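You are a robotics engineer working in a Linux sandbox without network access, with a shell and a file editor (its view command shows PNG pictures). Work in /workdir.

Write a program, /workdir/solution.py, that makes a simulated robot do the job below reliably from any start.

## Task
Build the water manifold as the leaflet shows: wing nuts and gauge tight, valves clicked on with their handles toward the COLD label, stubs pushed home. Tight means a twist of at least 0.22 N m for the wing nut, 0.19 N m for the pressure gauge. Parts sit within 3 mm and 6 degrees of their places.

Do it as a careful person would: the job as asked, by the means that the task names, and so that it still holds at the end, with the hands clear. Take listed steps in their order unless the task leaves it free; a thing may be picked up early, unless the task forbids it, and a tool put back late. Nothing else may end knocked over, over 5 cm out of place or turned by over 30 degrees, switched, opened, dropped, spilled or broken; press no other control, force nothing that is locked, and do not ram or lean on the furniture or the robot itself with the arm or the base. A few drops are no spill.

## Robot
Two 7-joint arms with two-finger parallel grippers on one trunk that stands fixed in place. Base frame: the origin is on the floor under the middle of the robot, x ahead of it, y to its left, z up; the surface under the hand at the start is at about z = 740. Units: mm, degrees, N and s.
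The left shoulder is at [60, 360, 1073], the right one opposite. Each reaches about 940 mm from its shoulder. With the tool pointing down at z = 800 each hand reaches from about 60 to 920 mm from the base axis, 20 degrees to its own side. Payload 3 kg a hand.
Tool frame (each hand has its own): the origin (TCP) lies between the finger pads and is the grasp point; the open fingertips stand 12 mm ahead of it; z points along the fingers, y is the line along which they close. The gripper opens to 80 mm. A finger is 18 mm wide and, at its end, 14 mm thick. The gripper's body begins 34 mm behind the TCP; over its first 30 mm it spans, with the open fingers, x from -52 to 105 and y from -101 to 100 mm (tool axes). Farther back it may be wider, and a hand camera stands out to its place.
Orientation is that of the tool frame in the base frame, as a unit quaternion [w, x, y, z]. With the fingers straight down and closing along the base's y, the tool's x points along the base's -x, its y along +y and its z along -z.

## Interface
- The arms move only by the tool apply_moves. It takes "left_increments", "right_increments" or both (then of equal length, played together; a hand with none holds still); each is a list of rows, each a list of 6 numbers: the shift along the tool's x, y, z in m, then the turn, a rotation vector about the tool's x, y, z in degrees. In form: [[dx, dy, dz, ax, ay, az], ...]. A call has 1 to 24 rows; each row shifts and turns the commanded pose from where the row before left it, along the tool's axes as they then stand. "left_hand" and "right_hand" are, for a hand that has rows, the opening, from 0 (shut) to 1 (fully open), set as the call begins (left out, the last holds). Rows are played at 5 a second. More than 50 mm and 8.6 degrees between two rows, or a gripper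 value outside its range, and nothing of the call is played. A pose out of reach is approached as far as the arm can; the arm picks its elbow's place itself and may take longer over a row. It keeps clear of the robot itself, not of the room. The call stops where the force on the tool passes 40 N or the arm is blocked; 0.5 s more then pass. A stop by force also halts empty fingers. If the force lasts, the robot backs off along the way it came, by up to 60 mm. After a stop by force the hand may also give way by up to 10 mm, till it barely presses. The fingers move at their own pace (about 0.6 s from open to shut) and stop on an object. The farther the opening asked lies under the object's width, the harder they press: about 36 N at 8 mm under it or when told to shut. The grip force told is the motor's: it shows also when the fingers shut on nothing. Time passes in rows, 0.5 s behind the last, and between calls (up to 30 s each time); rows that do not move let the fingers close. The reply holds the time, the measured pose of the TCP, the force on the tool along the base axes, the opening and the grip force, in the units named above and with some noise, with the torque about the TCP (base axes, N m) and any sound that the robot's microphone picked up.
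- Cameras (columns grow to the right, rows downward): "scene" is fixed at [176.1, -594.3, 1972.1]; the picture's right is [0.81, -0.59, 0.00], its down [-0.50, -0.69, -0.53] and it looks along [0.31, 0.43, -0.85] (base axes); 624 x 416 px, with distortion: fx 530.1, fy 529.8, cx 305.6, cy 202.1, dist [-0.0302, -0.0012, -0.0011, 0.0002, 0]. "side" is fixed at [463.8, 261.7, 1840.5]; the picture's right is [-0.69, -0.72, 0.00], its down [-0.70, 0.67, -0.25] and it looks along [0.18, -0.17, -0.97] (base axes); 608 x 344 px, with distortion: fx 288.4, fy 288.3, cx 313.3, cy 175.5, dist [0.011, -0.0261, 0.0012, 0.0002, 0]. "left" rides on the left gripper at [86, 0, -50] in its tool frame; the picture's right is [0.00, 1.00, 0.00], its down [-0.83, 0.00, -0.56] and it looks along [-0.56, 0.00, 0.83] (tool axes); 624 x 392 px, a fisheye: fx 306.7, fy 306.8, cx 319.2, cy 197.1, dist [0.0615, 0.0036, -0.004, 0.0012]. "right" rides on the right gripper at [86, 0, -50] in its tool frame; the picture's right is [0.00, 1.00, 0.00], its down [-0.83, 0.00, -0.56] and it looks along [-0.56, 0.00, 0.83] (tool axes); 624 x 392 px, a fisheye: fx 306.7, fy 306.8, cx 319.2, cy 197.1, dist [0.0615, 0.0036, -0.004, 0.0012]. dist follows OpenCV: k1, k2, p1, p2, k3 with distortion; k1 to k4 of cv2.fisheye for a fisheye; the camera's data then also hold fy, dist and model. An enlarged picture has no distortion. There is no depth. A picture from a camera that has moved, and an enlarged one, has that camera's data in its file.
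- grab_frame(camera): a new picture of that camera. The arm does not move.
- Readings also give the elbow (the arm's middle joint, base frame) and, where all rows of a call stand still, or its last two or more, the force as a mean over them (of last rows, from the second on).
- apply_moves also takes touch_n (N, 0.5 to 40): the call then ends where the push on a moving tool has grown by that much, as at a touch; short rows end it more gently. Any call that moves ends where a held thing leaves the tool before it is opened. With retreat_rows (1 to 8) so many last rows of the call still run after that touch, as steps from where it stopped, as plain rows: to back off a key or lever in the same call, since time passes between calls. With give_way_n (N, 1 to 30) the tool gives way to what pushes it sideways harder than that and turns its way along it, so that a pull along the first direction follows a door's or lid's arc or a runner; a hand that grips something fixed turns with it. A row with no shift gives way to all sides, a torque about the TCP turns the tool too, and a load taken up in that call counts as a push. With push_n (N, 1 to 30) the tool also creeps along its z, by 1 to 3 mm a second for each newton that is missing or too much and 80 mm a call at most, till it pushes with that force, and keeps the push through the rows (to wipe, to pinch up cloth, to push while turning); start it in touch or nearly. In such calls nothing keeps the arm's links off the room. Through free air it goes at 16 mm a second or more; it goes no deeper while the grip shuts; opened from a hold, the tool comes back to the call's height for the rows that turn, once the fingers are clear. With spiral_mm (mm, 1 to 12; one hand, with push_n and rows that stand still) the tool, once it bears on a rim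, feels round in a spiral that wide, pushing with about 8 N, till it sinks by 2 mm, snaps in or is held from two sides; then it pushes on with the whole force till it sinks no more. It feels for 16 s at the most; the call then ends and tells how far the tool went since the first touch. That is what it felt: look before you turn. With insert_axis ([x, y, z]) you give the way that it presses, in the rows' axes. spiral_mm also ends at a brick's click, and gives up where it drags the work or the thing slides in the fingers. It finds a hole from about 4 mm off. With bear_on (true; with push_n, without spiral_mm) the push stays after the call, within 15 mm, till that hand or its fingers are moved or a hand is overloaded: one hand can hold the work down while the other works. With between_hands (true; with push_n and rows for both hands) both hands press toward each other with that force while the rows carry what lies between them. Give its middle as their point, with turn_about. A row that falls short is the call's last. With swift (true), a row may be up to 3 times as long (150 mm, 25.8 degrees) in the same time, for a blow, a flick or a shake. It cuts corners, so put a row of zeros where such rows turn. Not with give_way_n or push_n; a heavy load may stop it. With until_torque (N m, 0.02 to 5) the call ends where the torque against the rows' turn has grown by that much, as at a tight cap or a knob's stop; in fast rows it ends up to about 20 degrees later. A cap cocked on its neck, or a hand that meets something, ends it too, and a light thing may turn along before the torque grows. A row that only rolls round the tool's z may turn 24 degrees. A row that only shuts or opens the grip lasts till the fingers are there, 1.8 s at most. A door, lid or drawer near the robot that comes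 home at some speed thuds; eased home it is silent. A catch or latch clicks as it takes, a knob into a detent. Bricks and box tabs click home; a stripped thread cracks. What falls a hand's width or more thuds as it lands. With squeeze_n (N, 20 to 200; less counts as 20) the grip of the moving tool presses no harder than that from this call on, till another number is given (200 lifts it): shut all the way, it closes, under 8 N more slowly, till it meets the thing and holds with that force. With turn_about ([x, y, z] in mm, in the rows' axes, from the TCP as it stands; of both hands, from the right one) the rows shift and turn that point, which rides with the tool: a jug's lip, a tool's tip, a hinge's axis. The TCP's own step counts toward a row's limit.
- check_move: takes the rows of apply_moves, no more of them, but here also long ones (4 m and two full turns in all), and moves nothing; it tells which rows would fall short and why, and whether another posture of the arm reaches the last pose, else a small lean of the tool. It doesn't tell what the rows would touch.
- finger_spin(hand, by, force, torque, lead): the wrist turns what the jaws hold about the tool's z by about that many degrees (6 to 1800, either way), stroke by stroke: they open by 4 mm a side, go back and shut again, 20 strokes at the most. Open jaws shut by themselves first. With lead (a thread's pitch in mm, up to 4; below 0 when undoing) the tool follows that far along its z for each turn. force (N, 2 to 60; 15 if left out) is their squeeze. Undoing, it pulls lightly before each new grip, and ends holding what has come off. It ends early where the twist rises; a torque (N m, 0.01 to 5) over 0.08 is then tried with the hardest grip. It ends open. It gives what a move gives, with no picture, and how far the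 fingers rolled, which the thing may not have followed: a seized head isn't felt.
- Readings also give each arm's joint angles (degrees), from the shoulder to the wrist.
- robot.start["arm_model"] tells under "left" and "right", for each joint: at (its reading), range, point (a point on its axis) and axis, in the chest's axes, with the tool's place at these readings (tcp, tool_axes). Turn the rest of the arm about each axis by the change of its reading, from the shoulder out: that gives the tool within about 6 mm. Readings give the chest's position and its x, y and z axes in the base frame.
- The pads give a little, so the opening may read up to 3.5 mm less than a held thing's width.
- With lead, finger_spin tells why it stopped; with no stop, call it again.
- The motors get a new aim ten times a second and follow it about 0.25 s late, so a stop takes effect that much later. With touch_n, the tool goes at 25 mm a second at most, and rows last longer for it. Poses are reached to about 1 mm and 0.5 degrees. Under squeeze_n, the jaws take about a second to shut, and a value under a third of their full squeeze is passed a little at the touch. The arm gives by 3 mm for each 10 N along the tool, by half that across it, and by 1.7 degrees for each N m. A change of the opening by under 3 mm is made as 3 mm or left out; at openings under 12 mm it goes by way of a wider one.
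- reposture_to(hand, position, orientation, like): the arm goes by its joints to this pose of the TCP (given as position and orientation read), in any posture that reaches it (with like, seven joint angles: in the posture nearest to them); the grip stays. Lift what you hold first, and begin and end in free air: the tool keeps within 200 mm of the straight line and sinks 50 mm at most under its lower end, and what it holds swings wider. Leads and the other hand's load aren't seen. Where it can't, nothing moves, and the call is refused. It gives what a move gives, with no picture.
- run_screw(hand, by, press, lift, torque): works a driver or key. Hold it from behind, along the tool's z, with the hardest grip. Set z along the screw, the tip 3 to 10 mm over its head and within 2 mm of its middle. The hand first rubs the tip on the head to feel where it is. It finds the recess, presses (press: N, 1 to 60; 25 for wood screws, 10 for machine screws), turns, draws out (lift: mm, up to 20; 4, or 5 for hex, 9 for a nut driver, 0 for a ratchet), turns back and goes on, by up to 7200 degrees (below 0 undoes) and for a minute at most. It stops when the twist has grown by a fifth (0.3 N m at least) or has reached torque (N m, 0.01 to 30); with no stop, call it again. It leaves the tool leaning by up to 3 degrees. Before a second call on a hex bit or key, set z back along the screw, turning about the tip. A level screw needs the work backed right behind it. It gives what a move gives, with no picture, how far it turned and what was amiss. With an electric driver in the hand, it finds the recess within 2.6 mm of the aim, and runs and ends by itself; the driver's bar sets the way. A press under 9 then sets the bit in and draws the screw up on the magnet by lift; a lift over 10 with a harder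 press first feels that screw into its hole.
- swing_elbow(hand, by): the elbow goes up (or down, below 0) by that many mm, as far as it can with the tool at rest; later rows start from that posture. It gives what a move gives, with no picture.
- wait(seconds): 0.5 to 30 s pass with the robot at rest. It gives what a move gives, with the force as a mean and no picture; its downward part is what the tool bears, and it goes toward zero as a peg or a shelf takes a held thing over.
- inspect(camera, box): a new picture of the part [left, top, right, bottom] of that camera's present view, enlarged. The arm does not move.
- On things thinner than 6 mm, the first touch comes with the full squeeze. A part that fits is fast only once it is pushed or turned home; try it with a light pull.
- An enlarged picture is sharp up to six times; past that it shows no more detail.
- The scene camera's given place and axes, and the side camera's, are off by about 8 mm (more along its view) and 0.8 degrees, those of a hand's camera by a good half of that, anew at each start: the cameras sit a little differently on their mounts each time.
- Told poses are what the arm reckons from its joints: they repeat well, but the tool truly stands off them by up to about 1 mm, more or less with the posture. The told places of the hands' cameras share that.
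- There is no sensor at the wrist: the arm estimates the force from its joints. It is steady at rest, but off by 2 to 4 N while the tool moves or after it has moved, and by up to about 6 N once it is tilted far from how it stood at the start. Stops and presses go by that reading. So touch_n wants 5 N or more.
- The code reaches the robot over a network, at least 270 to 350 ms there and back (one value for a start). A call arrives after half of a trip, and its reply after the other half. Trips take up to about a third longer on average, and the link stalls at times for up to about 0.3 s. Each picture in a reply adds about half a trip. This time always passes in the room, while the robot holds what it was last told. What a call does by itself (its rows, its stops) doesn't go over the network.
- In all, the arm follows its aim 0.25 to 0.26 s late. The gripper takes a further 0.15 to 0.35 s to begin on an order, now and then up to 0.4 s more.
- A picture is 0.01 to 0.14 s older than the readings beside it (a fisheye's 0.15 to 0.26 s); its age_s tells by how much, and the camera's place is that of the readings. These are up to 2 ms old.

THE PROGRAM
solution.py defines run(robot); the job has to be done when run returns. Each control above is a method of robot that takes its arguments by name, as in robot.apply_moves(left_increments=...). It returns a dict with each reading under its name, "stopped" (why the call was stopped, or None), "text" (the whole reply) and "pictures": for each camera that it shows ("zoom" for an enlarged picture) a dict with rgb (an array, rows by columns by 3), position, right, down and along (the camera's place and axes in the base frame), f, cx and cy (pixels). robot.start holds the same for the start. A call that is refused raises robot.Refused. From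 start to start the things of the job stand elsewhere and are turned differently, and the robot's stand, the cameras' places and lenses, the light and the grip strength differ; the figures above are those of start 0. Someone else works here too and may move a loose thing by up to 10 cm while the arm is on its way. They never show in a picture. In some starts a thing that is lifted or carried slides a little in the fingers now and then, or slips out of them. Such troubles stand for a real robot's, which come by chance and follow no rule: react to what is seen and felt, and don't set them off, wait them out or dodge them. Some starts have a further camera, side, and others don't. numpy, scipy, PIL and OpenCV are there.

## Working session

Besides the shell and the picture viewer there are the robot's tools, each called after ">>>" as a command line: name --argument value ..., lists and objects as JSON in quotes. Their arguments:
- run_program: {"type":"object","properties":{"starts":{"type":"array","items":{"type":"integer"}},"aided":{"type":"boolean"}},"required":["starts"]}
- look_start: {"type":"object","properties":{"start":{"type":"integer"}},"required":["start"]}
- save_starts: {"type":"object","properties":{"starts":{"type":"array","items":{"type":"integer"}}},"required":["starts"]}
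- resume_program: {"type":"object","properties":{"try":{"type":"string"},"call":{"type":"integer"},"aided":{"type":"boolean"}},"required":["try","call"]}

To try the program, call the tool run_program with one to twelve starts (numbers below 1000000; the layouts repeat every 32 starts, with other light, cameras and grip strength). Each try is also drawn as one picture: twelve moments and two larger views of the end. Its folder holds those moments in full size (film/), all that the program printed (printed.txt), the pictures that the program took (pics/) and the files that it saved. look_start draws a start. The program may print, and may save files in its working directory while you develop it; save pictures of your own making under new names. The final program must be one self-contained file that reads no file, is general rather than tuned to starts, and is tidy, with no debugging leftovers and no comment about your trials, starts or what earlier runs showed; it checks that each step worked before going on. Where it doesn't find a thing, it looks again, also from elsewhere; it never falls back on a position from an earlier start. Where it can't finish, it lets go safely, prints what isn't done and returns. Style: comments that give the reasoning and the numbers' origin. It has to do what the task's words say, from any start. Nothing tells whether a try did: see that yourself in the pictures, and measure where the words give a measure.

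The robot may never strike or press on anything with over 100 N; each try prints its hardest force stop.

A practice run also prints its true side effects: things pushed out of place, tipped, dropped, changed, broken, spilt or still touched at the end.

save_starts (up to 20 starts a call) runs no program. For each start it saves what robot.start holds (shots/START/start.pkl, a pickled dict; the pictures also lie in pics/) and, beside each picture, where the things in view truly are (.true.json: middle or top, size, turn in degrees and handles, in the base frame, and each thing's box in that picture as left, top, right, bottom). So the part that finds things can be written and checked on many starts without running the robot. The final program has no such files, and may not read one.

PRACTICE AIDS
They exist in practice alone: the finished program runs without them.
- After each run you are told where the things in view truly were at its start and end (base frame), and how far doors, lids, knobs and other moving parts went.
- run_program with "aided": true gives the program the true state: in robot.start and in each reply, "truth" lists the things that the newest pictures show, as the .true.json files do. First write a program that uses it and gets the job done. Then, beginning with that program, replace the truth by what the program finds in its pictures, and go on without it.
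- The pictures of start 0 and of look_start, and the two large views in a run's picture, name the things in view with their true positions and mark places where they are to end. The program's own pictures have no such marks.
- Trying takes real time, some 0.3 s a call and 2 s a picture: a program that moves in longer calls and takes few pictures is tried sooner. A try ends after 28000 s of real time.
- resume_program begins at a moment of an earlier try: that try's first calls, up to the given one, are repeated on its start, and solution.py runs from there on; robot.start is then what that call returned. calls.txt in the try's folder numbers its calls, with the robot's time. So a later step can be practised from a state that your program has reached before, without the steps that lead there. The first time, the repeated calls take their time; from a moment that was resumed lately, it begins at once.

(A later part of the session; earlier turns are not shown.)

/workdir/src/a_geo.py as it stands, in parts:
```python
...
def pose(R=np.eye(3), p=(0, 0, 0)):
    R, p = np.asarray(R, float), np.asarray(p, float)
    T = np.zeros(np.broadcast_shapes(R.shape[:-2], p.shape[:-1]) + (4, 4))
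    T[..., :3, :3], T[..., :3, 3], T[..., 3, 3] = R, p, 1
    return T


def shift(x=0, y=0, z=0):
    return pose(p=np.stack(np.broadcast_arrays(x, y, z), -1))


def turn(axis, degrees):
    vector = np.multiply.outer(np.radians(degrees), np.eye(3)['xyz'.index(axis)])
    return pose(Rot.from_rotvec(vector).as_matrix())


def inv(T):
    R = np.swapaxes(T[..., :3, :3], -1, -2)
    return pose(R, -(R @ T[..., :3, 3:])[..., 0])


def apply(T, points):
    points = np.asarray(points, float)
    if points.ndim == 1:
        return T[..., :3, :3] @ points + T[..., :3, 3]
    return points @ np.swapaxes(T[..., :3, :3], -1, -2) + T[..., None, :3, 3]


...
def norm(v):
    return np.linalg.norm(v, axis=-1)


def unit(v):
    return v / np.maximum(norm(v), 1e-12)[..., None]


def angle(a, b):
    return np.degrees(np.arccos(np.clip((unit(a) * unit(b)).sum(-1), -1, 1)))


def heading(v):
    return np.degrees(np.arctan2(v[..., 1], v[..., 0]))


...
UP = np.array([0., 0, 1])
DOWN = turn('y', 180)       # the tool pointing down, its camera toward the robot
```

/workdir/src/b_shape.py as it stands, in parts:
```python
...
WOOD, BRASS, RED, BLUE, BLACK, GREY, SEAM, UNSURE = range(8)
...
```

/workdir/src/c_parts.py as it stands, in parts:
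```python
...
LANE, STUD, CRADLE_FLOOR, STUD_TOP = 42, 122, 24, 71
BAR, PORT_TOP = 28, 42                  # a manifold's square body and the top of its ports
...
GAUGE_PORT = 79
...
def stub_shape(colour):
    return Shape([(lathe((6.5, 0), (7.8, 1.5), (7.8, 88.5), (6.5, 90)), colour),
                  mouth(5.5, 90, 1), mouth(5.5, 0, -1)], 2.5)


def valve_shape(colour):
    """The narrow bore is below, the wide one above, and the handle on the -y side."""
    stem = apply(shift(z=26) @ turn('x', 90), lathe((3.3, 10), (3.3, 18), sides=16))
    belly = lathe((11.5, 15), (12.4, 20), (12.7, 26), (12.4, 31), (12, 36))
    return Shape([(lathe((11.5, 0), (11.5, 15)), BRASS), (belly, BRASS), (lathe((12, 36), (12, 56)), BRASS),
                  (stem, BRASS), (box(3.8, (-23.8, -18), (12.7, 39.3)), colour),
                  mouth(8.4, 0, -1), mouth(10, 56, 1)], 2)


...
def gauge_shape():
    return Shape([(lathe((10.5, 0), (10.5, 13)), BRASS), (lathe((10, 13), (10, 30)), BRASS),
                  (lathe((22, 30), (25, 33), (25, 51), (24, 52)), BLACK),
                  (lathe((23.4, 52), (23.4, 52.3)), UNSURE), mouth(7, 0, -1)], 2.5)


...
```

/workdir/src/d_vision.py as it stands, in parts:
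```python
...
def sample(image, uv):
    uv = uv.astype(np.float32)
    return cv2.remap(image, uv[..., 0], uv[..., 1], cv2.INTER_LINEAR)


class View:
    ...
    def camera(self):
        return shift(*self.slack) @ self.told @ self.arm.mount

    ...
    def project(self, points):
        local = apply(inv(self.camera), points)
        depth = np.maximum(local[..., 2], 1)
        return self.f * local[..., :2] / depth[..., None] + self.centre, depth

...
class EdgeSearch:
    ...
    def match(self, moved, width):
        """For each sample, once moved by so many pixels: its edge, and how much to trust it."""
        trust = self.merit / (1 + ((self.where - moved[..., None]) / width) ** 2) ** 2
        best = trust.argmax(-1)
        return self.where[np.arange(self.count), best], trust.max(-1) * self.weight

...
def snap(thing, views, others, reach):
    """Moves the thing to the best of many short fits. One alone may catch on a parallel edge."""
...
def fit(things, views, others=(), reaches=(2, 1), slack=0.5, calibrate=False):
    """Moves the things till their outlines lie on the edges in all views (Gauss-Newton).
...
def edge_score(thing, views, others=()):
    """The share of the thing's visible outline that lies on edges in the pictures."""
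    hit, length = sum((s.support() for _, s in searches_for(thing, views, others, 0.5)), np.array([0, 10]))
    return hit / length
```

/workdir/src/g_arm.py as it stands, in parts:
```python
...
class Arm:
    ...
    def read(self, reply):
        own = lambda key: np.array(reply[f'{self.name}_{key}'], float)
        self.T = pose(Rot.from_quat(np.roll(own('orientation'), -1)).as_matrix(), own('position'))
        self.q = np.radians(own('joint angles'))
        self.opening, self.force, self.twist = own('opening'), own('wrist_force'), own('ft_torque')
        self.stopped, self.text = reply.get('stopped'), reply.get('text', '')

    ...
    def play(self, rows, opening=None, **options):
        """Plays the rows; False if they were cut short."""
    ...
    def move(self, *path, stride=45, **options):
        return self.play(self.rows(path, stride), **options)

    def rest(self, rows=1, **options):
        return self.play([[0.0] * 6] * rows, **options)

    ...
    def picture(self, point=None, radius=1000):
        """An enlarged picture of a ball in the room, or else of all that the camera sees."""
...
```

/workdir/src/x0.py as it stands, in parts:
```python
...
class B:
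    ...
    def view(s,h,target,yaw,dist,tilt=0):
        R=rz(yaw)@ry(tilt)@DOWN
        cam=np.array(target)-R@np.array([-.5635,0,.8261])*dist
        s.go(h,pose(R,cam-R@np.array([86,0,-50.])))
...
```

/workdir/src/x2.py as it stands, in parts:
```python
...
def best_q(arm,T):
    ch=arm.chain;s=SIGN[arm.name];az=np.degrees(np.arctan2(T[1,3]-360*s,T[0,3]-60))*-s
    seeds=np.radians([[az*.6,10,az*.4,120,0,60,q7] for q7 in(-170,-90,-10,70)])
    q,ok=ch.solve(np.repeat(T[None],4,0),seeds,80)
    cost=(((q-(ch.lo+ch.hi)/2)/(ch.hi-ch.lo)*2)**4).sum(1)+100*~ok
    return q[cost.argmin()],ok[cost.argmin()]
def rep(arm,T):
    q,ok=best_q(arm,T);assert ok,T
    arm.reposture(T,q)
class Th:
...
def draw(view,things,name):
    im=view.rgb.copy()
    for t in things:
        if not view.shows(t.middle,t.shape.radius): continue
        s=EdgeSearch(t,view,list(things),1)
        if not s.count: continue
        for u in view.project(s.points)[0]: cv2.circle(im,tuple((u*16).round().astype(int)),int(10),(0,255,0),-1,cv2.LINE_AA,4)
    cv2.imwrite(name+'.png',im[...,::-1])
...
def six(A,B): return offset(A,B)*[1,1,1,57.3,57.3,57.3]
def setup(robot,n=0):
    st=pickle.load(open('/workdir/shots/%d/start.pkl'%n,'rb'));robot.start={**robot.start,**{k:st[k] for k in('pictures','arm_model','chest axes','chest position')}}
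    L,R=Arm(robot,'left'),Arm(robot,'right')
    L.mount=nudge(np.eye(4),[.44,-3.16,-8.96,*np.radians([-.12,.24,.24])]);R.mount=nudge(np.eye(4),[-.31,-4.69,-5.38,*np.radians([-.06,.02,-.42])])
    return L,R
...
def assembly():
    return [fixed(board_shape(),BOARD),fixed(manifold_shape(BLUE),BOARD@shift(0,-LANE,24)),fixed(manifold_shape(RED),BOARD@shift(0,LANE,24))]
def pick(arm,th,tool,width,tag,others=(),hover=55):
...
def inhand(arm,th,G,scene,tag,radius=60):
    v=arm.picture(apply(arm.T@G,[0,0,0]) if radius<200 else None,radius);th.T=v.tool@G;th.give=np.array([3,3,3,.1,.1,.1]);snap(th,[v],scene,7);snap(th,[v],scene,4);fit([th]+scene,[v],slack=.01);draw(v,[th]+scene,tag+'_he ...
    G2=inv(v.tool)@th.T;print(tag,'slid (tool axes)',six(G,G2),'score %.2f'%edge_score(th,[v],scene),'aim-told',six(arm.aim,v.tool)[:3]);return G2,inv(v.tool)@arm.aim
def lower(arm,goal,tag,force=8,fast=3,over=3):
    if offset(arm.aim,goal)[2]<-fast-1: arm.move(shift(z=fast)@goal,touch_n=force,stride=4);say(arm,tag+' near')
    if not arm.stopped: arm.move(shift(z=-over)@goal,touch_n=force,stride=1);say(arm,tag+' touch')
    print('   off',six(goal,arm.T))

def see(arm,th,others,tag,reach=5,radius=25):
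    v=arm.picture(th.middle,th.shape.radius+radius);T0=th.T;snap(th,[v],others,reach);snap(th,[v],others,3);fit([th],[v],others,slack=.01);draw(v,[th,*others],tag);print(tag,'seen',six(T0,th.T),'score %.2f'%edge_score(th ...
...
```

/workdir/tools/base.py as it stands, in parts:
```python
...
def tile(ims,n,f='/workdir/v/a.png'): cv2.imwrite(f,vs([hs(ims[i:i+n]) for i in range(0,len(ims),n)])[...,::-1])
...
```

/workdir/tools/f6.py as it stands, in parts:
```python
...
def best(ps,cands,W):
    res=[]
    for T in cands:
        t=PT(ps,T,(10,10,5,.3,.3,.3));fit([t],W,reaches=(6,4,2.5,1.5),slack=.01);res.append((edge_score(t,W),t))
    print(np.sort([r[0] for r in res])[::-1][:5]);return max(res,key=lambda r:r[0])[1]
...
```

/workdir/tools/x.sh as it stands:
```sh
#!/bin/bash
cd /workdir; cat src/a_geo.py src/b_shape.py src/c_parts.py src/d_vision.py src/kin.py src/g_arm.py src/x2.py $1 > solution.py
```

```bash
cd /workdir; cat >> src/x2.py <<'E'
def tq(arm,tag): print(tag,arm.T[:3,3],'yaw %.1f'%heading(arm.T[:3,0]),'F',arm.force,'Mz',arm.twist[2],'o',arm.opening,(arm.stopped or '')[:60],*re.findall(r'(?:sound|heard).*',arm.text))
def like(shape,Ts,view):
    tot=0
    for c in set(shape.colour)-{UNSURE}:
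        i=np.flatnonzero(shape.colour==c)[:60];P=apply(Ts,shape.skin[i]);N=shape.normal[i]@np.swapaxes(Ts[:,:3,:3],1,2)
        w=np.maximum((unit(view.camera[:3,3]-P)*N).sum(-1),0);tot=tot+(sample(view.maps[c],view.project(P)[0])*w).sum(1)/w.sum(1)
    return tot
def pushdown(arm,n,step,limit,tag):
    m=[]
    for i in range(n):
        arm.move(shift(z=-step)@arm.aim);m.append([arm.aim[2,3],arm.T[2,3],arm.force[2],norm(arm.force[:2])])
        s=re.findall(r'(?:sound|heard).*',arm.text)
        if s: print('  ',i,s)
        if arm.force[2]>limit or arm.stopped: break
    print(tag);print(np.array(m).T.round(1))
E
cat > /tmp/e10.py <<'E'
def run(robot):
    L,R=setup(robot);R.wood=L.wood=(0.2,0.25)
    board,cold,hot=assembly();sc=[board,cold];shots=[]
    rep(R,shift(350,-520,1050)@DOWN)
    # valve
    rep(L,shift(790,270,880)@DOWN)
    vs=valve_shape(RED);v=L.picture(np.array([819,250,752.]),50)
    Ts=np.array([shift(819+dx,250+dy,752.7)@turn('z',a)@turn('y',90)@turn('z',r)@shift(z=-28) for dx in(-6,0,6) for dy in(-6,0,6) for a in range(0,360,15) for r in range(0,360,20)])
    sco=like(vs,Ts,v);best=[]
    T=Ts[sco.argmax()]
    for T in(T,T@shift(z=56)@turn('y',180)):
        t=Th(vs,T,(8,8,3,.3,.3,.3));snap(t,[v],[],6);snap(t,[v],[],3);fit([t],[v],slack=.01);best.append((edge_score(t,[v]),t));draw(v,[t],'valve%d'%len(best));print('valve',best[-1][0],t.middle,t.T[:3,2],t.T[:3,1])
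    val=max(best,key=lambda b:b[0])[1];val.give=np.array([5,5,2,.1,.1,.1])
    az=heading(-val.T[:3,2]);print('az',az)
    c=[shift(*apply(val.T,[0,0,47]))@shift(z=4)@turn('z',az)@turn('y',-45)@turn('z',a)@DOWN for a in(180,)]
    tool=c[0];print('cam z',apply(tool,[86,0,-51]),best_q(L,tool)[1])
    rep(L,shift(z=120)@tool);G=pick(L,val,tool,26,'valve')
    L.move(shift(z=100)@L.aim);G,D=inhand(L,val,G,[],'valve',50)
    Ps=[shift(690,300,740)@turn('z',a) for a in range(0,360,20)]
    P=min((P for P in Ps if best_q(L,P@inv(G))[1]),key=lambda P:angle((P@inv(G))[:3,2],(L.aim@turn('y',-90 if apply(G,[0,0,0])[0]>0 else 90))[:3,2]))
    P=shift(450,250,740)@pose(P[:3,:3]);tool=P@inv(G);print('tilt',angle(tool[:3,2],-UP),'cam',apply(tool,[105,0,-55]),best_q(L,tool)[1])
    L.move(shift(z=60)@L.aim);rep(L,shift(z=130)@tool);L.move(shift(z=15)@tool);lower(L,tool,'stand',over=2);L.rest(opening=50);L.move(shift(z=90)@L.aim)
    val.T=P;val.give=np.array([10,10,.5,.002,.002,.3])
    goal=board.T@shift(-75,-LANE,24+PORT_TOP)
    g=min((shift(z=50)@turn('z',a)@DOWN for a in(0,180)),key=lambda g:(goal@g)[0,0])
    rep(L,shift(z=80)@val.T@g);G=pick(L,val,val.T@g,26,'valve2')
    L.move(shift(z=130)@L.aim);rep(L,shift(z=70)@goal@g);L.move(shift(z=15)@goal@g)
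    G,D=inhand(L,val,G,sc,'valve2',60);goal=board.T@shift(-75,-LANE,24+PORT_TOP);print('port top tool z',(goal@inv(G)@D)[2,3])
    L.move(shift(z=3)@goal@inv(G)@D,stride=5);L.rest();pushdown(L,30,1.5,33,'valve push')
    L.rest(opening=45);L.move(shift(z=50)@L.aim);val.T=shift(z=-13)@goal;val.give=np.array([2,2,5,.02,.02,.1]);see(L,val,sc,'valve_done');print('valve at',apply(inv(board.T),val.T[:3,3]));sc.append(val)
    L.move(shift(z=100)@L.aim)
    # gauge
    ga=Th(gauge_shape(),shift(814.4,388.8,740),(10,10,.5,.002,.002,.002));g=shift(z=45)@DOWN
    rep(L,shift(z=100)@ga.T@g);G=pick(L,ga,ga.T@g,52,'gauge')
    goal=shift(*apply(board.T,[GAUGE_PORT,-LANE,24+PORT_TOP]))@turn('z',90)
    L.move(shift(z=150)@L.aim);rep(L,shift(z=90)@goal@g);L.move(shift(z=15)@goal@g)
    G,D=inhand(L,ga,G,sc,'gauge',60);goal=shift(*apply(board.T,[GAUGE_PORT,-LANE,24+PORT_TOP]))@turn('z',heading(ga.T[:3,0]));print('port top tool z',(goal@inv(G)@D)[2,3],np.degrees(L.q))
    L.move(shift(z=3)@goal@inv(G)@D,stride=5);L.rest();pushdown(L,14,1.5,6,'gauge push')
    print('gauge end')
E
tools/x.sh /tmp/e10.py
```

```text
(no output)
```

>>> resume_program --try "010_start0" --call 41

```text
start 0: the program crashed; ended at 85 s after 13 calls; force stops 0; side effects: wm valve3 is still touched; picture: runs/021_start0/film.png
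truly, at the start (base frame, mm): manifold backboard middle [674.0, 66.0, 775.0], turned -88.0 degrees; cold manifold middle [543.0, 60.0, 761.0], turned -89.0 degrees; pipe stub middle [791.0, -182.0, 793.0], turned -60.0 degrees; pipe stub middle [837.0, -261.0, 793.0], turned -60.0 degrees; pipe stub middle [860.0, -301.0, 793.0], turned -60.0 degrees; hot manifold middle [826.0, 18.0, 761.0], turned -90.0 degrees; pipe stub middle [814.0, -222.0, 793.0], turned -60.0 degrees; pipe stub middle [883.0, -341.0, 793.0], turned -60.0 degrees; clamp strap middle [710.0, -346.0, 748.0], turned -15.0 degrees; clamp strap middle [621.0, -190.0, 748.0], turned 159.0 degrees; shutoff valve middle [516.0, 479.0, 756.0], turned 155.0 degrees; shutoff valve middle [595.0, 335.0, 760.0], turned -38.0 degrees; shutoff valve middle [587.0, 397.0, 761.0], turned -108.0 degrees; shutoff valve middle [819.0, 250.0, 751.0], turned -90.0 degrees; shutoff valve middle [516.0, 390.0, 751.0], turned 115.0 degrees; wing nut middle [516.0, -286.0, 749.0], turned -37.0 degrees
truly, at the end (base frame, mm): manifold backboard middle [674.0, 66.0, 775.0], turned -88.0 degrees; cold manifold middle [632.0, 53.0, 785.0], turned -88.0 degrees; pipe stub middle [791.0, -182.0, 793.0], turned -60.0 degrees; pipe stub middle [837.0, -261.0, 793.0], turned -60.0 degrees; pipe stub middle [860.0, -301.0, 793.0], turned -60.0 degrees; hot manifold middle [826.0, 18.0, 761.0], turned -90.0 degrees; pipe stub middle [814.0, -222.0, 793.0], turned -60.0 degrees; pipe stub middle [883.0, -341.0, 793.0], turned -60.0 degrees; clamp strap middle [710.0, -346.0, 748.0], turned -15.0 degrees; clamp strap middle [621.0, -190.0, 748.0], turned 159.0 degrees; shutoff valve middle [516.0, 479.0, 756.0], turned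 155.0 degrees; shutoff valve middle [595.0, 335.0, 760.0], turned -38.0 degrees; shutoff valve middle [587.0, 397.0, 761.0], turned -108.0 degrees; shutoff valve middle [819.0, 250.0, 909.0], turned -87.0 degrees; shutoff valve middle [516.0, 390.0, 751.0], turned 115.0 degrees; wing nut middle [516.0, -286.0, 749.0], turned -37.0 degrees
valve 0.34921664774911265 [827.7  250.05 741.99] [0.99 0.1  0.11] [-0.1   0.99  0.02]
valve 0.5103861014755404 [819.53 250.42 753.05] [-1.   -0.09 -0.03] [-0.09  0.99 -0.03]
az 5.453461883655075
cam z [824.74 256.48 853.16] True
valve seen [ -0.2   -0.69  -0.01 -14.47  -1.51  -0.5 ] score 0.56
valve down p [800.  253.6 762.4] F [-2.9 -0.1 -0.1] M [-0.01 -0.23  0.1 ] open 37.8 stopped in row 1 (left hand): the force on the tool changed by as much as was asked; the commanded pose now lies on the row's line, as far along as the tool got
valve shut p [800.  253.8 762.4] F [-1.9 -0.7  3.7] M [-0.14 -0.38  0.1 ] open 22.4
valve slid (tool axes) [0.01 2.15 0.51 4.18 0.75 2.9 ] score 0.53 aim-told [ 0.22  2.41 -1.38]
tilt 47.682276111089806 cam [540.16 332.62 746.16] True
Traceback (most recent call last):
  File "solution.py", line 706, in run
    L.move(shift(z=60)@L.aim);rep(L,shift(z=130)@tool);L.move(shift(z=15)@tool);lower(L,tool,'stand',over=2);L.rest(opening=50);L.move(shift(z=90)@L.aim)
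                              ~~~^^^^^^^^^^^^^^^^^^^^^
  File "solution.py", line 619, in rep
    arm.reposture(T,q)
    ~~~~~~~~~~~~~^^^^^
  File "solution.py", line 593, in reposture
    self.read(self.robot.reposture_to(
              ~~~~~~~~~~~~~~~~~~~~~~~^
Refused: it found no way there; nothing moved
```

```bash
cat /workdir/runs/021_start0/printed.txt
```

```text
valve 0.34921664774911265 [827.7  250.05 741.99] [0.99 0.1  0.11] [-0.1   0.99  0.02]
valve 0.5103861014755404 [819.53 250.42 753.05] [-1.   -0.09 -0.03] [-0.09  0.99 -0.03]
az 5.453461883655075
cam z [824.74 256.48 853.16] True
valve seen [ -0.2   -0.69  -0.01 -14.47  -1.51  -0.5 ] score 0.56
valve down p [800.  253.6 762.4] F [-2.9 -0.1 -0.1] M [-0.01 -0.23  0.1 ] open 37.8 stopped in row 1 (left hand): the force on the tool changed by as much as was asked; the commanded pose now lies on the row's line, as far along as the tool got
valve shut p [800.  253.8 762.4] F [-1.9 -0.7  3.7] M [-0.14 -0.38  0.1 ] open 22.4
valve slid (tool axes) [0.01 2.15 0.51 4.18 0.75 2.9 ] score 0.53 aim-told [ 0.22  2.41 -1.38]
tilt 47.682276111089806 cam [540.16 332.62 746.16] True
Traceback (most recent call last):
  File "solution.py", line 706, in run
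    L.move(shift(z=60)@L.aim);rep(L,shift(z=130)@tool);L.move(shift(z=15)@tool);lower(L,tool,'stand',over=2);L.rest(opening=50);L.move(shift(z=90)@L.aim)
                              ~~~^^^^^^^^^^^^^^^^^^^^^
  File "solution.py", line 619, in rep
    arm.reposture(T,q)
    ~~~~~~~~~~~~~^^^^^
  File "solution.py", line 593, in reposture
    self.read(self.robot.reposture_to(
              ~~~~~~~~~~~~~~~~~~~~~~~^
Refused: it found no way there; nothing moved
```

```bash
cd /workdir; cat > /tmp/t.py <<'E'
exec(open('/workdir/tools/base.py').read())
import sys
d=sys.argv[1];tile([cv2.imread(f'/workdir/runs/{d}/{n}.png')[...,::-1] for n in sys.argv[3:]],int(sys.argv[2]))
E
cp /tmp/t.py tools/show.py; python3 tools/show.py 021_start0 2 valve1 valve2 valve_pick valve_held; tail -2 runs/021_start0/calls.txt
```

```text
52 82.4 s inspect
53 84.4 s apply_moves
```

View /workdir/v/a.png

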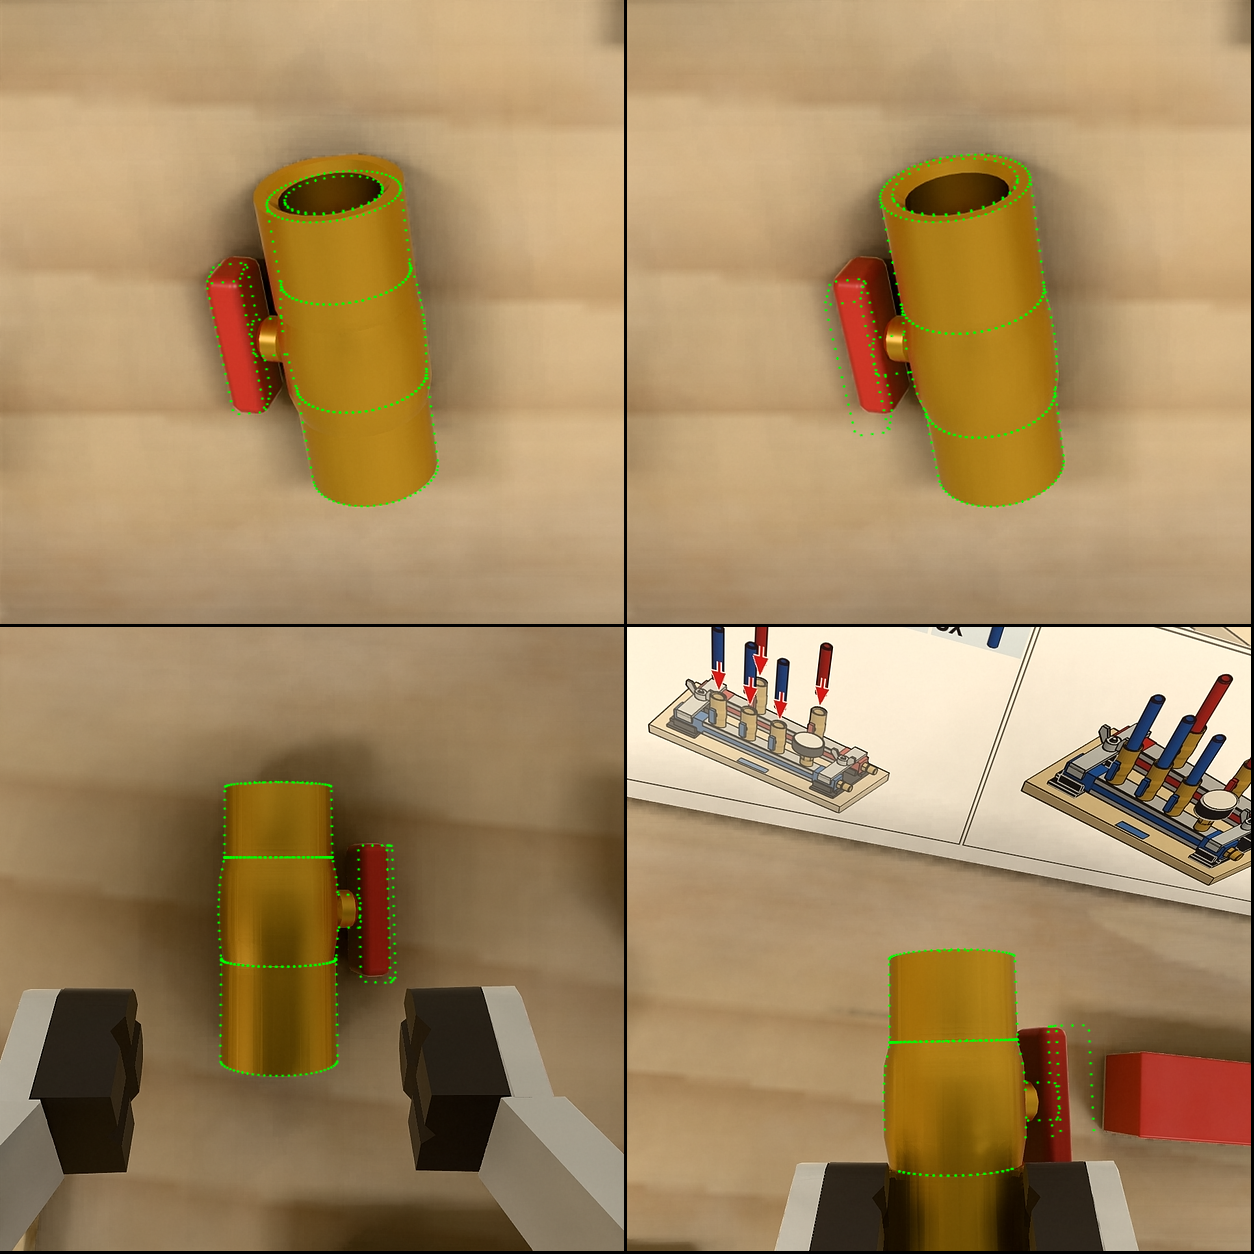

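```bash
cd /workdir; sed -i 's/mouth(8.4, 0, -1), mouth(10, 56, 1)/mouth(6.5, 0, -1), mouth(8.2, 56, 1)/' src/c_parts.py
python3 - <<'E'
s=open('/tmp/e10.py').read()
a=s.index("    rep(R,shift(350");b=s.index("    val.T=P;val.give")
s=s[:a]+'''    vs=valve_shape(RED);val=Th(vs,np.eye(4))
    G=inv(shift(800,253.7,762.4)@pose(L.T[:3,:3]))@shift(819.5,250.4,753)@turn('z',185)@turn('y',90)@turn('z',0)@shift(z=-28)
    v=L.picture(apply(L.T@G,[0,0,28]),50);Ts=np.array([v.tool@G@turn('z',r) for r in range(0,360,6)]);G=inv(v.tool)@Ts[like(vs,Ts,v).argmax()]
    G,D=inhand(L,val,G,[],'valve',50);print(G)
    P=shift(470,290,740)@turn('z',heading((turn('y',90)@L.aim@G)[:3,0]));tool=shift(*P[:3,3])@turn('y',-5)@shift(*-P[:3,3])@P@inv(G);tool=shift(z=1)@tool
    print('tilt',angle(tool[:3,2],-UP),'cam',apply(tool,[105,0,-55]))
    L.move(shift(z=180)@tool,shift(z=15)@tool);tq(L,'over');lower(L,tool,'stand',over=2);L.rest(opening=56);L.move(shift(z=90)@L.aim)
'''+s[b:]
s=s.replace("rep(L,shift(z=80)@val.T@g);","L.move(shift(z=80)@val.T@g);").replace("rep(L,shift(z=70)@goal@g);","L.move(shift(z=70)@goal@g);")
open('/tmp/e10.py','w').write(s)
E
tools/x.sh /tmp/e10.py
```

```text
(no output)
```

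>>> resume_program --try "021_start0" --call 53

```text
start 0: the program ran to its end; ended at 176 s after 66 calls; force stops 0; side effects: wm gauge is still touched; picture: runs/022_start0/film.png
truly, at the start (base frame, mm): manifold backboard middle [674.0, 66.0, 775.0], turned -88.0 degrees; cold manifold middle [543.0, 60.0, 761.0], turned -89.0 degrees; pipe stub middle [791.0, -182.0, 793.0], turned -60.0 degrees; pipe stub middle [837.0, -261.0, 793.0], turned -60.0 degrees; pipe stub middle [860.0, -301.0, 793.0], turned -60.0 degrees; hot manifold middle [826.0, 18.0, 761.0], turned -90.0 degrees; pipe stub middle [814.0, -222.0, 793.0], turned -60.0 degrees; pipe stub middle [883.0, -341.0, 793.0], turned -60.0 degrees; clamp strap middle [710.0, -346.0, 748.0], turned -15.0 degrees; clamp strap middle [621.0, -190.0, 748.0], turned 159.0 degrees; shutoff valve middle [516.0, 479.0, 756.0], turned 155.0 degrees; shutoff valve middle [595.0, 335.0, 760.0], turned -38.0 degrees; shutoff valve middle [587.0, 397.0, 761.0], turned -108.0 degrees; shutoff valve middle [819.0, 250.0, 751.0], turned -90.0 degrees; shutoff valve middle [516.0, 390.0, 751.0], turned 115.0 degrees; wing nut middle [516.0, -286.0, 749.0], turned -37.0 degrees
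truly, at the end (base frame, mm): manifold backboard middle [674.0, 66.0, 775.0], turned -88.0 degrees; cold manifold middle [633.0, 52.0, 785.0], turned -88.0 degrees; pipe stub middle [791.0, -182.0, 793.0], turned -60.0 degrees; pipe stub middle [837.0, -261.0, 793.0], turned -60.0 degrees; pipe stub middle [860.0, -301.0, 793.0], turned -60.0 degrees; hot manifold middle [826.0, 18.0, 761.0], turned -90.0 degrees; pipe stub middle [814.0, -222.0, 793.0], turned -60.0 degrees; pipe stub middle [883.0, -341.0, 793.0], turned -60.0 degrees; clamp strap middle [710.0, -346.0, 748.0], turned -15.0 degrees; clamp strap middle [621.0, -190.0, 748.0], turned 159.0 degrees; shutoff valve middle [516.0, 479.0, 756.0], turned 155.0 degrees; shutoff valve middle [595.0, 335.0, 761.0], turned -38.0 degrees; shutoff valve middle [587.0, 397.0, 761.0], turned -108.0 degrees; shutoff valve middle [624.0, 138.0, 820.0], turned -87.0 degrees; shutoff valve middle [516.0, 390.0, 751.0], turned 115.0 degrees; wing nut middle [516.0, -286.0, 749.0], turned -37.0 degrees
valve slid (tool axes) [ 1.53 -2.91 -0.06  1.79  1.52  0.21] score 0.63 aim-told [0.47 0.36 0.23]
[[ 0.58  0.37 -0.72 27.47]
 [ 0.56 -0.83  0.02 -0.39]
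 [-0.59 -0.42 -0.69 40.64]
 [ 0.    0.    0.    1.  ]]
tilt 41.63234143403116 cam [587.53 320.65 761.09]
over [476.8 293.  804.1] yaw 12.0 F [-0.4 -0.8 -2.4] Mz -0.01 o 22.4 
stand near p [477.3 293.6 799.3] F [-1.5  0.6 -1.2] M [-0.15 -0.24 -0.08] open 22.4 stopped in row 3 (left hand): the force on the tool changed by as much as was asked; the commanded pose now lies on the row's line, as far along as the tool got
   off [ 1.46  0.5   9.69 -0.02 -0.23 -0.14]
valve2 seen [ 1.53  0.91  0.76  0.04  0.08 -1.03] score 0.56
valve2 down p [471.1 289.9 791.7] F [-0.4 -0.3 -0.4] M [-0.05  0.09 -0.03] open 38.4 stopped in row 1 (left hand): the force on the tool changed by as much as was asked; the commanded pose now lies on the row's line, as far along as the tool got
valve2 shut p [471.6 290.7 793.1] F [-2.1 -0.2  1.3] M [-0.13 -0.14 -0.14] open 22.7
valve2 slid (tool axes) [ 0.82 -0.45  1.11 -0.26  0.24  0.72] score 0.50 aim-told [0.73 1.79 0.39]
port top tool z 857.7632130619183
valve push
[[859.3 857.8 856.3 854.8 853.3 851.8 850.3 848.8 847.3 845.8 844.3 842.8 841.3 839.8 838.3 836.8 835.3 833.8 832.3 830.8 829.3 827.8]
 [859.1 857.8 856.5 855.1 853.6 851.8 850.5 849.3 847.6 845.9 845.  845.  845.  844.9 844.9 844.9 844.8 844.8 844.7 844.6 844.  844. ]
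 [ -1.3  -1.1  -0.5  -0.5  -0.9  -1.1  -1.   -1.3  -1.2  -1.8  -1.2   3.1   5.6  10.1  12.6  16.1  18.4  20.6  24.8  26.9  29.4  34.3]
 [  1.3   1.3   1.1   0.9   0.5   0.8   0.9   1.2   0.9   1.5   2.2   2.4   3.2   4.6   5.5   4.6   5.2   5.8   7.2   8.3  10.   11.5]]
valve_done seen [ 0.88 -0.97 -0.51  0.14 -0.01 -0.72] score 0.57
valve at [-74.   -41.18  52.49]
gauge seen [-1.06 -0.08  1.3   0.    0.41 -0.02] score 0.68
gauge down p [813.5 388.9 786.3] F [-1.4 -1.6 -1.4] M [ 0.12 -0.27  0.1 ] open 63.7
gauge shut p [813.5 388.8 786.6] F [-1.4 -1.5 -1.4] M [ 0.1  -0.25  0.05] open 49.0
gauge slid (tool axes) [ 0.51  0.05  0.46  0.25 -0.04  0.66] score 0.65 aim-told [-0.    0.69 -0.47]
port top tool z 851.9912213259669 [ 53.1  40.8 -23.7  93.9  20.3  49.6 111.3]
gauge push
[[853.5 852.  850.5 849.  847.5 846.  844.5 843.  841.5 840. ]
 [853.5 852.6 850.6 849.3 847.7 846.  844.3 844.3 844.3 844.3]
 [ -3.3  -3.3  -3.7  -4.4  -3.9  -3.8  -3.8  -0.3   2.5   6.1]
 [  2.6   2.8   2.7   2.2   2.1   1.7   2.2   2.6   2.8   4.4]]
gauge end
```

```bash
head -c 2200 /workdir/runs/022_start0/printed.txt
```

```text
valve slid (tool axes) [ 1.53 -2.91 -0.06  1.79  1.52  0.21] score 0.63 aim-told [0.47 0.36 0.23]
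[[ 0.58  0.37 -0.72 27.47]
 [ 0.56 -0.83  0.02 -0.39]
 [-0.59 -0.42 -0.69 40.64]
 [ 0.    0.    0.    1.  ]]
tilt 41.63234143403116 cam [587.53 320.65 761.09]
over [476.8 293.  804.1] yaw 12.0 F [-0.4 -0.8 -2.4] Mz -0.01 o 22.4 
stand near p [477.3 293.6 799.3] F [-1.5  0.6 -1.2] M [-0.15 -0.24 -0.08] open 22.4 stopped in row 3 (left hand): the force on the tool changed by as much as was asked; the commanded pose now lies on the row's line, as far along as the tool got
   off [ 1.46  0.5   9.69 -0.02 -0.23 -0.14]
valve2 seen [ 1.53  0.91  0.76  0.04  0.08 -1.03] score 0.56
valve2 down p [471.1 289.9 791.7] F [-0.4 -0.3 -0.4] M [-0.05  0.09 -0.03] open 38.4 stopped in row 1 (left hand): the force on the tool changed by as much as was asked; the commanded pose now lies on the row's line, as far along as the tool got
valve2 shut p [471.6 290.7 793.1] F [-2.1 -0.2  1.3] M [-0.13 -0.14 -0.14] open 22.7
valve2 slid (tool axes) [ 0.82 -0.45  1.11 -0.26  0.24  0.72] score 0.50 aim-told [0.73 1.79 0.39]
port top tool z 857.7632130619183
valve push
[[859.3 857.8 856.3 854.8 853.3 851.8 850.3 848.8 847.3 845.8 844.3 842.8 841.3 839.8 838.3 836.8 835.3 833.8 832.3 830.8 829.3 827.8]
 [859.1 857.8 856.5 855.1 853.6 851.8 850.5 849.3 847.6 845.9 845.  845.  845.  844.9 844.9 844.9 844.8 844.8 844.7 844.6 844.  844. ]
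 [ -1.3  -1.1  -0.5  -0.5  -0.9  -1.1  -1.   -1.3  -1.2  -1.8  -1.2   3.1   5.6  10.1  12.6  16.1  18.4  20.6  24.8  26.9  29.4  34.3]
 [  1.3   1.3   1.1   0.9   0.5   0.8   0.9   1.2   0.9   1.5   2.2   2.4   3.2   4.6   5.5   4.6   5.2   5.8   7.2   8.3  10.   11.5]]
valve_done seen [ 0.88 -0.97 -0.51  0.14 -0.01 -0.72] score 0.57
valve at [-74.   -41.18  52.49]
gauge seen [-1.06 -0.08  1.3   0.    0.41 -0.02] score 0.68
gauge down p [813.5 388.9 786.3] F [-1.4 -1.6 -1.4] M [ 0.12 -0.27  0.1 ] open 63.7
gauge shut p [813.5 388.8 786.6] F [-1.4 -1.5 -1.4] M [ 0.1  -0.25  0.05] open 49.0
gauge slid (tool axes) [ 0.51  0.05  0.46  0.25 -0.04  0.66] score 0.65 aim-told [-0.    0.69 -0.47]
port top tool z 851.9912213259669 [ 53.1  40.8 -23.7  93.9  20.3  49.6 111.3]
ga
```

```bash
cd /workdir; tail -1 runs/022_start0/calls.txt; cat >> src/x2.py <<'E'
def odd(arm): return [p[:120] for p in arm.text.split('\n') if not re.match(r'(left|right)[_ ]|chest|t:|stops so far',p)]
def tq(arm,tag): print(tag,arm.T[:3,3],'yaw %.1f'%heading(arm.T[:3,0]),'F',arm.force,'Mz',arm.twist[2],'o',arm.opening,*odd(arm))
def pushdown(arm,n,step,limit,tag):
    m=[]
    for i in range(n):
        arm.move(shift(z=-step)@arm.aim);m.append([arm.aim[2,3],arm.T[2,3],arm.force[2]])
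        if odd(arm): print('  ',i,odd(arm))
        if abs(arm.force[2])>limit or arm.stopped: break
    print(tag);print(np.array(m).T.round(1))
E
cat > /tmp/e11.py <<'E'
def run(robot):
    L,R=setup(robot);R.wood=L.wood=(0.2,0.25)
    board,cold,hot=assembly();sc=[board,cold];A=L
    A.rest(opening=60);A.aim=A.T;z0=A.T[2,3];tq(A,'open')
    for k in range(9):
        A.play([[0,0,0,0,0,-24]]*10);A.rest(opening=0)
        ok=A.play([[0,0,.00134/24,0,0,15]]*16,until_torque=.3);tq(A,'turn')
        if not ok:
            m=[]
            for i in range(16):
                A.play([[0,0,0,0,0,4]]);m.append([A.twist[2],six(A.aim,A.T)[5]])
                if odd(A): print(i,odd(A))
                if A.twist[2]>1: break
            print(np.array(m).T)
            if max(a for a,b in m)>.3: A.rest(opening=60);tq(A,'open');break
        A.rest(opening=60)
    A.move(shift(z=50)@A.aim)
    ga=Th(gauge_shape(),shift(*apply(board.T,[GAUGE_PORT,-LANE,54])),(2,2,5,.02,.02,.002));see(A,ga,sc,'gauge_done');print(apply(inv(board.T),ga.T[:3,3]))
    A.move(shift(z=100)@A.aim);rep(A,shift(350,520,1050)@DOWN);A=R
    val=Th(valve_shape(RED),board.T@shift(-74.5,-41.5,52),(2,2,1,.02,.02,.1))
    st=Th(stub_shape(BLUE),shift(791,-182,748),(5,5,.5,.01,.01,.002));g=shift(z=84)@turn('z',-60)@DOWN
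    rep(A,shift(z=100)@st.T@g);G=pick(A,st,st.T@g,18,'stub')
    goal=shift(*apply(val.T,[0,0,56]))@turn('z',60)
    A.move(shift(z=150)@A.aim,shift(z=60)@goal@g,shift(z=12)@goal@g)
    G,D=inhand(A,st,G,sc+[val],'stub',250);goal=shift(*apply(val.T,[0,0,56]))@turn('z',heading(st.T[:3,0]));print('valve top tool z',(goal@inv(G)@D)[2,3],val.T[:3,3])
    A.move(shift(z=3)@goal@inv(G)@D,stride=5);A.rest();pushdown(A,24,2,33,'stub push')
    A.move(A.T);pushdown(A,5,-1.5,8,'pull');A.rest(opening=30);A.move(shift(z=40)@A.aim)
    st.T=shift(z=-18)@goal;st.give=np.array([2,2,6,.02,.02,.002]);see(A,st,sc+[val],'stub_done');print(apply(inv(board.T),st.T[:3,3]))
E
tools/x.sh /tmp/e11.py
```

```text
119 176.2 s apply_moves
```

>>> resume_program --try "022_start0" --call 119

```text
start 0: the program ran to its end; ended at 330 s after 95 calls; force stops 1, the hardest at 40 N; side effects: none; picture: runs/023_start0/film.png
truly, at the start (base frame, mm): manifold backboard middle [674.0, 66.0, 775.0], turned -88.0 degrees; cold manifold middle [543.0, 60.0, 761.0], turned -89.0 degrees; pipe stub middle [791.0, -182.0, 793.0], turned -60.0 degrees; pipe stub middle [837.0, -261.0, 793.0], turned -60.0 degrees; pipe stub middle [860.0, -301.0, 793.0], turned -60.0 degrees; hot manifold middle [826.0, 18.0, 761.0], turned -90.0 degrees; pipe stub middle [814.0, -222.0, 793.0], turned -60.0 degrees; pipe stub middle [883.0, -341.0, 793.0], turned -60.0 degrees; clamp strap middle [710.0, -346.0, 748.0], turned -15.0 degrees; clamp strap middle [621.0, -190.0, 748.0], turned 159.0 degrees; shutoff valve middle [516.0, 479.0, 756.0], turned 155.0 degrees; shutoff valve middle [595.0, 335.0, 760.0], turned -38.0 degrees; shutoff valve middle [587.0, 397.0, 761.0],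 turned -108.0 degrees; shutoff valve middle [819.0, 250.0, 751.0], turned -90.0 degrees; shutoff valve middle [516.0, 390.0, 751.0], turned 115.0 degrees; wing nut middle [516.0, -286.0, 749.0], turned -37.0 degrees
truly, at the end (base frame, mm): manifold backboard middle [675.0, 66.0, 775.0], turned -88.0 degrees; cold manifold middle [633.0, 52.0, 785.0], turned -88.0 degrees; pipe stub middle [630.0, 139.0, 873.0], turned 1.0 degrees; pipe stub middle [837.0, -261.0, 793.0], turned -60.0 degrees; pipe stub middle [860.0, -301.0, 793.0], turned -60.0 degrees; hot manifold middle [826.0, 18.0, 761.0], turned -90.0 degrees; pipe stub middle [814.0, -222.0, 793.0], turned -60.0 degrees; pipe stub middle [883.0, -341.0, 793.0], turned -60.0 degrees; clamp strap middle [710.0, -346.0, 748.0], turned -15.0 degrees; clamp strap middle [621.0, -190.0, 748.0], turned 159.0 degrees; shutoff valve middle [516.0, 479.0, 756.0], turned 155.0 degrees; shutoff valve middle [595.0, 335.0, 761.0], turned -38.0 degrees; shutoff valve middle [587.0, 397.0, 761.0], turned -108.0 degrees; shutoff valve middle [624.0, 139.0, 820.0], turned -87.0 degrees; shutoff valve middle [516.0, 390.0, 751.0], turned 115.0 degrees; wing nut middle [516.0, -286.0, 749.0], turned -37.0 degrees
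open [635.5 -14.  844.2] yaw -90.2 F [-1.4 -0.5 -0.3] Mz 0.08 o 59.8
turn [636.3 -14.1 839.6] yaw 60.3 F [-2.1 -1.4  1.2] Mz 0.08 o 49.0
turn [636.5 -14.2 837.8] yaw 60.3 F [-1.6 -1.8  2. ] Mz 0.0 o 49.0
turn [635.8 -14.1 836.7] yaw -114.9 F [-2.  -1.3 -1.7] Mz -0.05 o 48.6 stopped in row 5 (left hand): the torque grew by the amount asked; the commanded pose is now the measured one
[[-0.06 -0.01 -0.16 -0.12  0.04 -0.05 -0.15  0.   -0.07 -0.07 -0.07 -0.1   0.01 -0.04  0.01 -0.03]
 [ 0.34  0.29  0.14  0.35  0.19  0.02  0.1   0.15  0.23  0.2   0.11  0.16  0.12  0.2   0.18  0.05]]
turn [635.9 -14.1 835.9] yaw 60.5 F [-2.7 -1.1  2.8] Mz -0.23 o 49.0
turn [635.8 -14.4 833.9] yaw 60.7 F [-1.6 -1.2 -0.5] Mz -0.19 o 48.6
turn [635.5 -14.6 832.3] yaw 60.7 F [-1.7 -0.4 -0.7] Mz -0.18 o 49.0
turn [636.2 -13.5 830.9] yaw 178.6 F [-1.5  0.4 -2.2] Mz -0.09 o 48.6 stopped in row 10 (left hand): the torque grew by the amount asked; the commanded pose is now the measured one
[[0.16 0.23 0.4  1.02]
 [0.68 0.77 1.2  1.75]]
open [636.2 -13.9 830.8] yaw 162.8 F [-1.3 -0.9 -2.8] Mz -0.06 o 60.2
gauge_done seen [-0.68  1.57 -1.5   0.47  0.89  0.  ] score 0.68
[ 77.4  -42.62  52.5 ]
stub seen [ 0.62 -0.58  1.73 -1.44 -0.75 -0.  ] score 0.69
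stub down p [ 790.6 -180.7  833.4] F [-1.5  0.8 -0.9] M [-0.22 -0.31  0.15] open 29.8
stub shut p [ 790.6 -180.6  833.5] F [-1.4  0.7 -0.9] M [-0.25 -0.28  0.15] open 15.0
stub slid (tool axes) [ 2.1  -0.18  0.81  0.18  1.68  2.46] score 0.77 aim-told [0.54 0.96 0.71]
valve top tool z 932.0052372617831 [630.53 139.02 791.9 ]
stub push
[[933.  931.  929.  927.  925.  923.  921.  919.  917.  915.  913.  911.  909.  907.  905.  903.  901.  899.  897.  895.  893.  891.  889. ]
 [932.8 931.  928.9 926.9 925.5 923.2 920.9 918.8 916.7 914.5 913.4 913.3 913.3 913.3 913.2 913.5 913.4 913.4 913.3 913.2 913.3 912.6 911.6]
 [ -0.6  -1.1   0.4  -0.5  -1.    0.4  -1.6  -0.9  -0.7  -0.7   0.9   4.8   6.5   9.5  11.9  15.1  17.7  19.8  23.   27.   29.4  31.7  33.2]]
pull
[[913.1 914.6 916.1 917.6 919.1]
 [912.9 914.2 915.7 918.  918.8]
 [  0.8  -0.2  -0.2  -0.3  -1.4]]
stub_done seen [-0.17  0.59  0.78 -0.06 -1.   -0.  ] score 0.76
[-75.37 -41.95  90.46]
```

```bash
head -c 1200 /workdir/runs/023_start0/printed.txt
```

```text
open [635.5 -14.  844.2] yaw -90.2 F [-1.4 -0.5 -0.3] Mz 0.08 o 59.8
turn [636.3 -14.1 839.6] yaw 60.3 F [-2.1 -1.4  1.2] Mz 0.08 o 49.0
turn [636.5 -14.2 837.8] yaw 60.3 F [-1.6 -1.8  2. ] Mz 0.0 o 49.0
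turn [635.8 -14.1 836.7] yaw -114.9 F [-2.  -1.3 -1.7] Mz -0.05 o 48.6 stopped in row 5 (left hand): the torque grew by the amount asked; the commanded pose is now the measured one
[[-0.06 -0.01 -0.16 -0.12  0.04 -0.05 -0.15  0.   -0.07 -0.07 -0.07 -0.1   0.01 -0.04  0.01 -0.03]
 [ 0.34  0.29  0.14  0.35  0.19  0.02  0.1   0.15  0.23  0.2   0.11  0.16  0.12  0.2   0.18  0.05]]
turn [635.9 -14.1 835.9] yaw 60.5 F [-2.7 -1.1  2.8] Mz -0.23 o 49.0
turn [635.8 -14.4 833.9] yaw 60.7 F [-1.6 -1.2 -0.5] Mz -0.19 o 48.6
turn [635.5 -14.6 832.3] yaw 60.7 F [-1.7 -0.4 -0.7] Mz -0.18 o 49.0
turn [636.2 -13.5 830.9] yaw 178.6 F [-1.5  0.4 -2.2] Mz -0.09 o 48.6 stopped in row 10 (left hand): the torque grew by the amount asked; the commanded pose is now the measured one
[[0.16 0.23 0.4  1.02]
 [0.68 0.77 1.2  1.75]]
open [636.2 -13.9 830.8] yaw 162.8 F [-1.3 -0.9 -2.8] Mz -0.06 o 60.2
gauge_done seen [-0.68  1.57 -1.5   0.47  0.89  0.  ] score 0.68
[ 77.4  -42.62  52.5 ]
stub seen [ 0.62 -0.58 
```

```bash
cd /workdir
sed -n 54,100p runs/022_start0/calls.txt | tr '\n' ';'; sed -n 120,214p runs/023_start0/calls.txt | tr '\n' ';' | sed 's/apply_moves/m/g'
```

```text
54 84.8 s inspect;55 85.4 s inspect;56 90.9 s apply_moves;57 92.4 s apply_moves;58 93.9 s apply_moves;59 95.2 s apply_moves;60 99.9 s apply_moves;61 101.5 s apply_moves;62 101.8 s inspect;63 103.2 s apply_moves;64 105.4 s apply_moves;65 106.9 s apply_moves;66 108.5 s apply_moves;67 111.2 s apply_moves;68 112.5 s apply_moves;69 112.8 s inspect;70 114.7 s apply_moves;71 115.7 s apply_moves;72 116.8 s apply_moves;73 117.8 s apply_moves;74 118.9 s apply_moves;75 120.0 s apply_moves;76 121.0 s apply_moves;77 122.1 s apply_moves;78 123.1 s apply_moves;79 124.2 s apply_moves;80 125.3 s apply_moves;81 126.3 s apply_moves;82 127.4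 s apply_moves;83 128.5 s apply_moves;84 129.5 s apply_moves;85 130.6 s apply_moves;86 131.7 s apply_moves;87 132.8 s apply_moves;88 133.8 s apply_moves;89 134.9 s apply_moves;90 136.0 s apply_moves;91 137.1 s apply_moves;92 138.1 s apply_moves;93 139.2 s apply_moves;94 142.0 s apply_moves;95 143.2 s apply_moves;96 143.6 s inspect;97 145.4 s apply_moves;98 148.2 s reposture_to;99 149.8 s apply_moves;100 150.2 s inspect;120 178.7 s m;121 180.8 s m;122 182.6 s m;123 187.2 s m;124 188.7 s m;125 191.5 s m;126 193.3 s m;127 199.0 s m;128 200.7 s m;129 203.5 s m;130 205.5 s m;131 208.0 s m;132 209.1 s m;133 210.2 s m;134 211.2 s m;135 212.3 s m;136 213.3 s m;137 214.4 s m;138 215.4 s m;139 216.5 s m;140 217.6 s m;141 218.6 s m;142 219.7 s m;143 220.7 s m;144 221.8 s m;145 222.9 s m;146 223.9 s m;147 225.0 s m;148 226.2 s m;149 228.3 s m;150 230.3 s m;151 234.5 s m;152 235.9 s m;153 238.8 s m;154 240.8 s m;155 244.8 s m;156 246.3 s m;157 249.2 s m;158 251.1 s m;159 255.2 s m;160 256.7 s m;161 259.5 s m;162 261.5 s m;163 264.2 s m;164 265.3 s m;165 266.4 s m;166 267.5 s m;167 268.6 s m;168 270.0 s m;169 271.3 s m;170 271.7 s inspect;171 273.5 s m;172 277.6 s reposture_to;173 281.4 s reposture_to;174 283.0 s m;175 283.4 s inspect;176 284.9 s m;177 286.7 s m;178 288.4 s m;179 292.1 s m;180 292.4 s inspect;181 294.1 s m;182 295.2 s m;183 296.2 s m;184 297.3 s m;185 298.3 s m;186 299.4 s m;187 300.5 s m;188 301.5 s m;189 302.6 s m;190 303.7 s m;191 304.7 s m;192 305.8 s m;193 306.9 s m;194 307.9 s m;195 309.0 s m;196 310.1 s m;197 311.1 s m;198 312.2 s m;199 313.3 s m;200 314.3 s m;201 315.4 s m;202 316.5 s m;203 317.5 s m;204 318.6 s m;205 319.7 s m;206 320.7 s m;207 321.8 s m;208 322.8 s m;209 323.9 s m;210 325.0 s m;211 326.0 s m;212 327.7 s m;213 328.8 s m;214 329.1 s inspect;
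```

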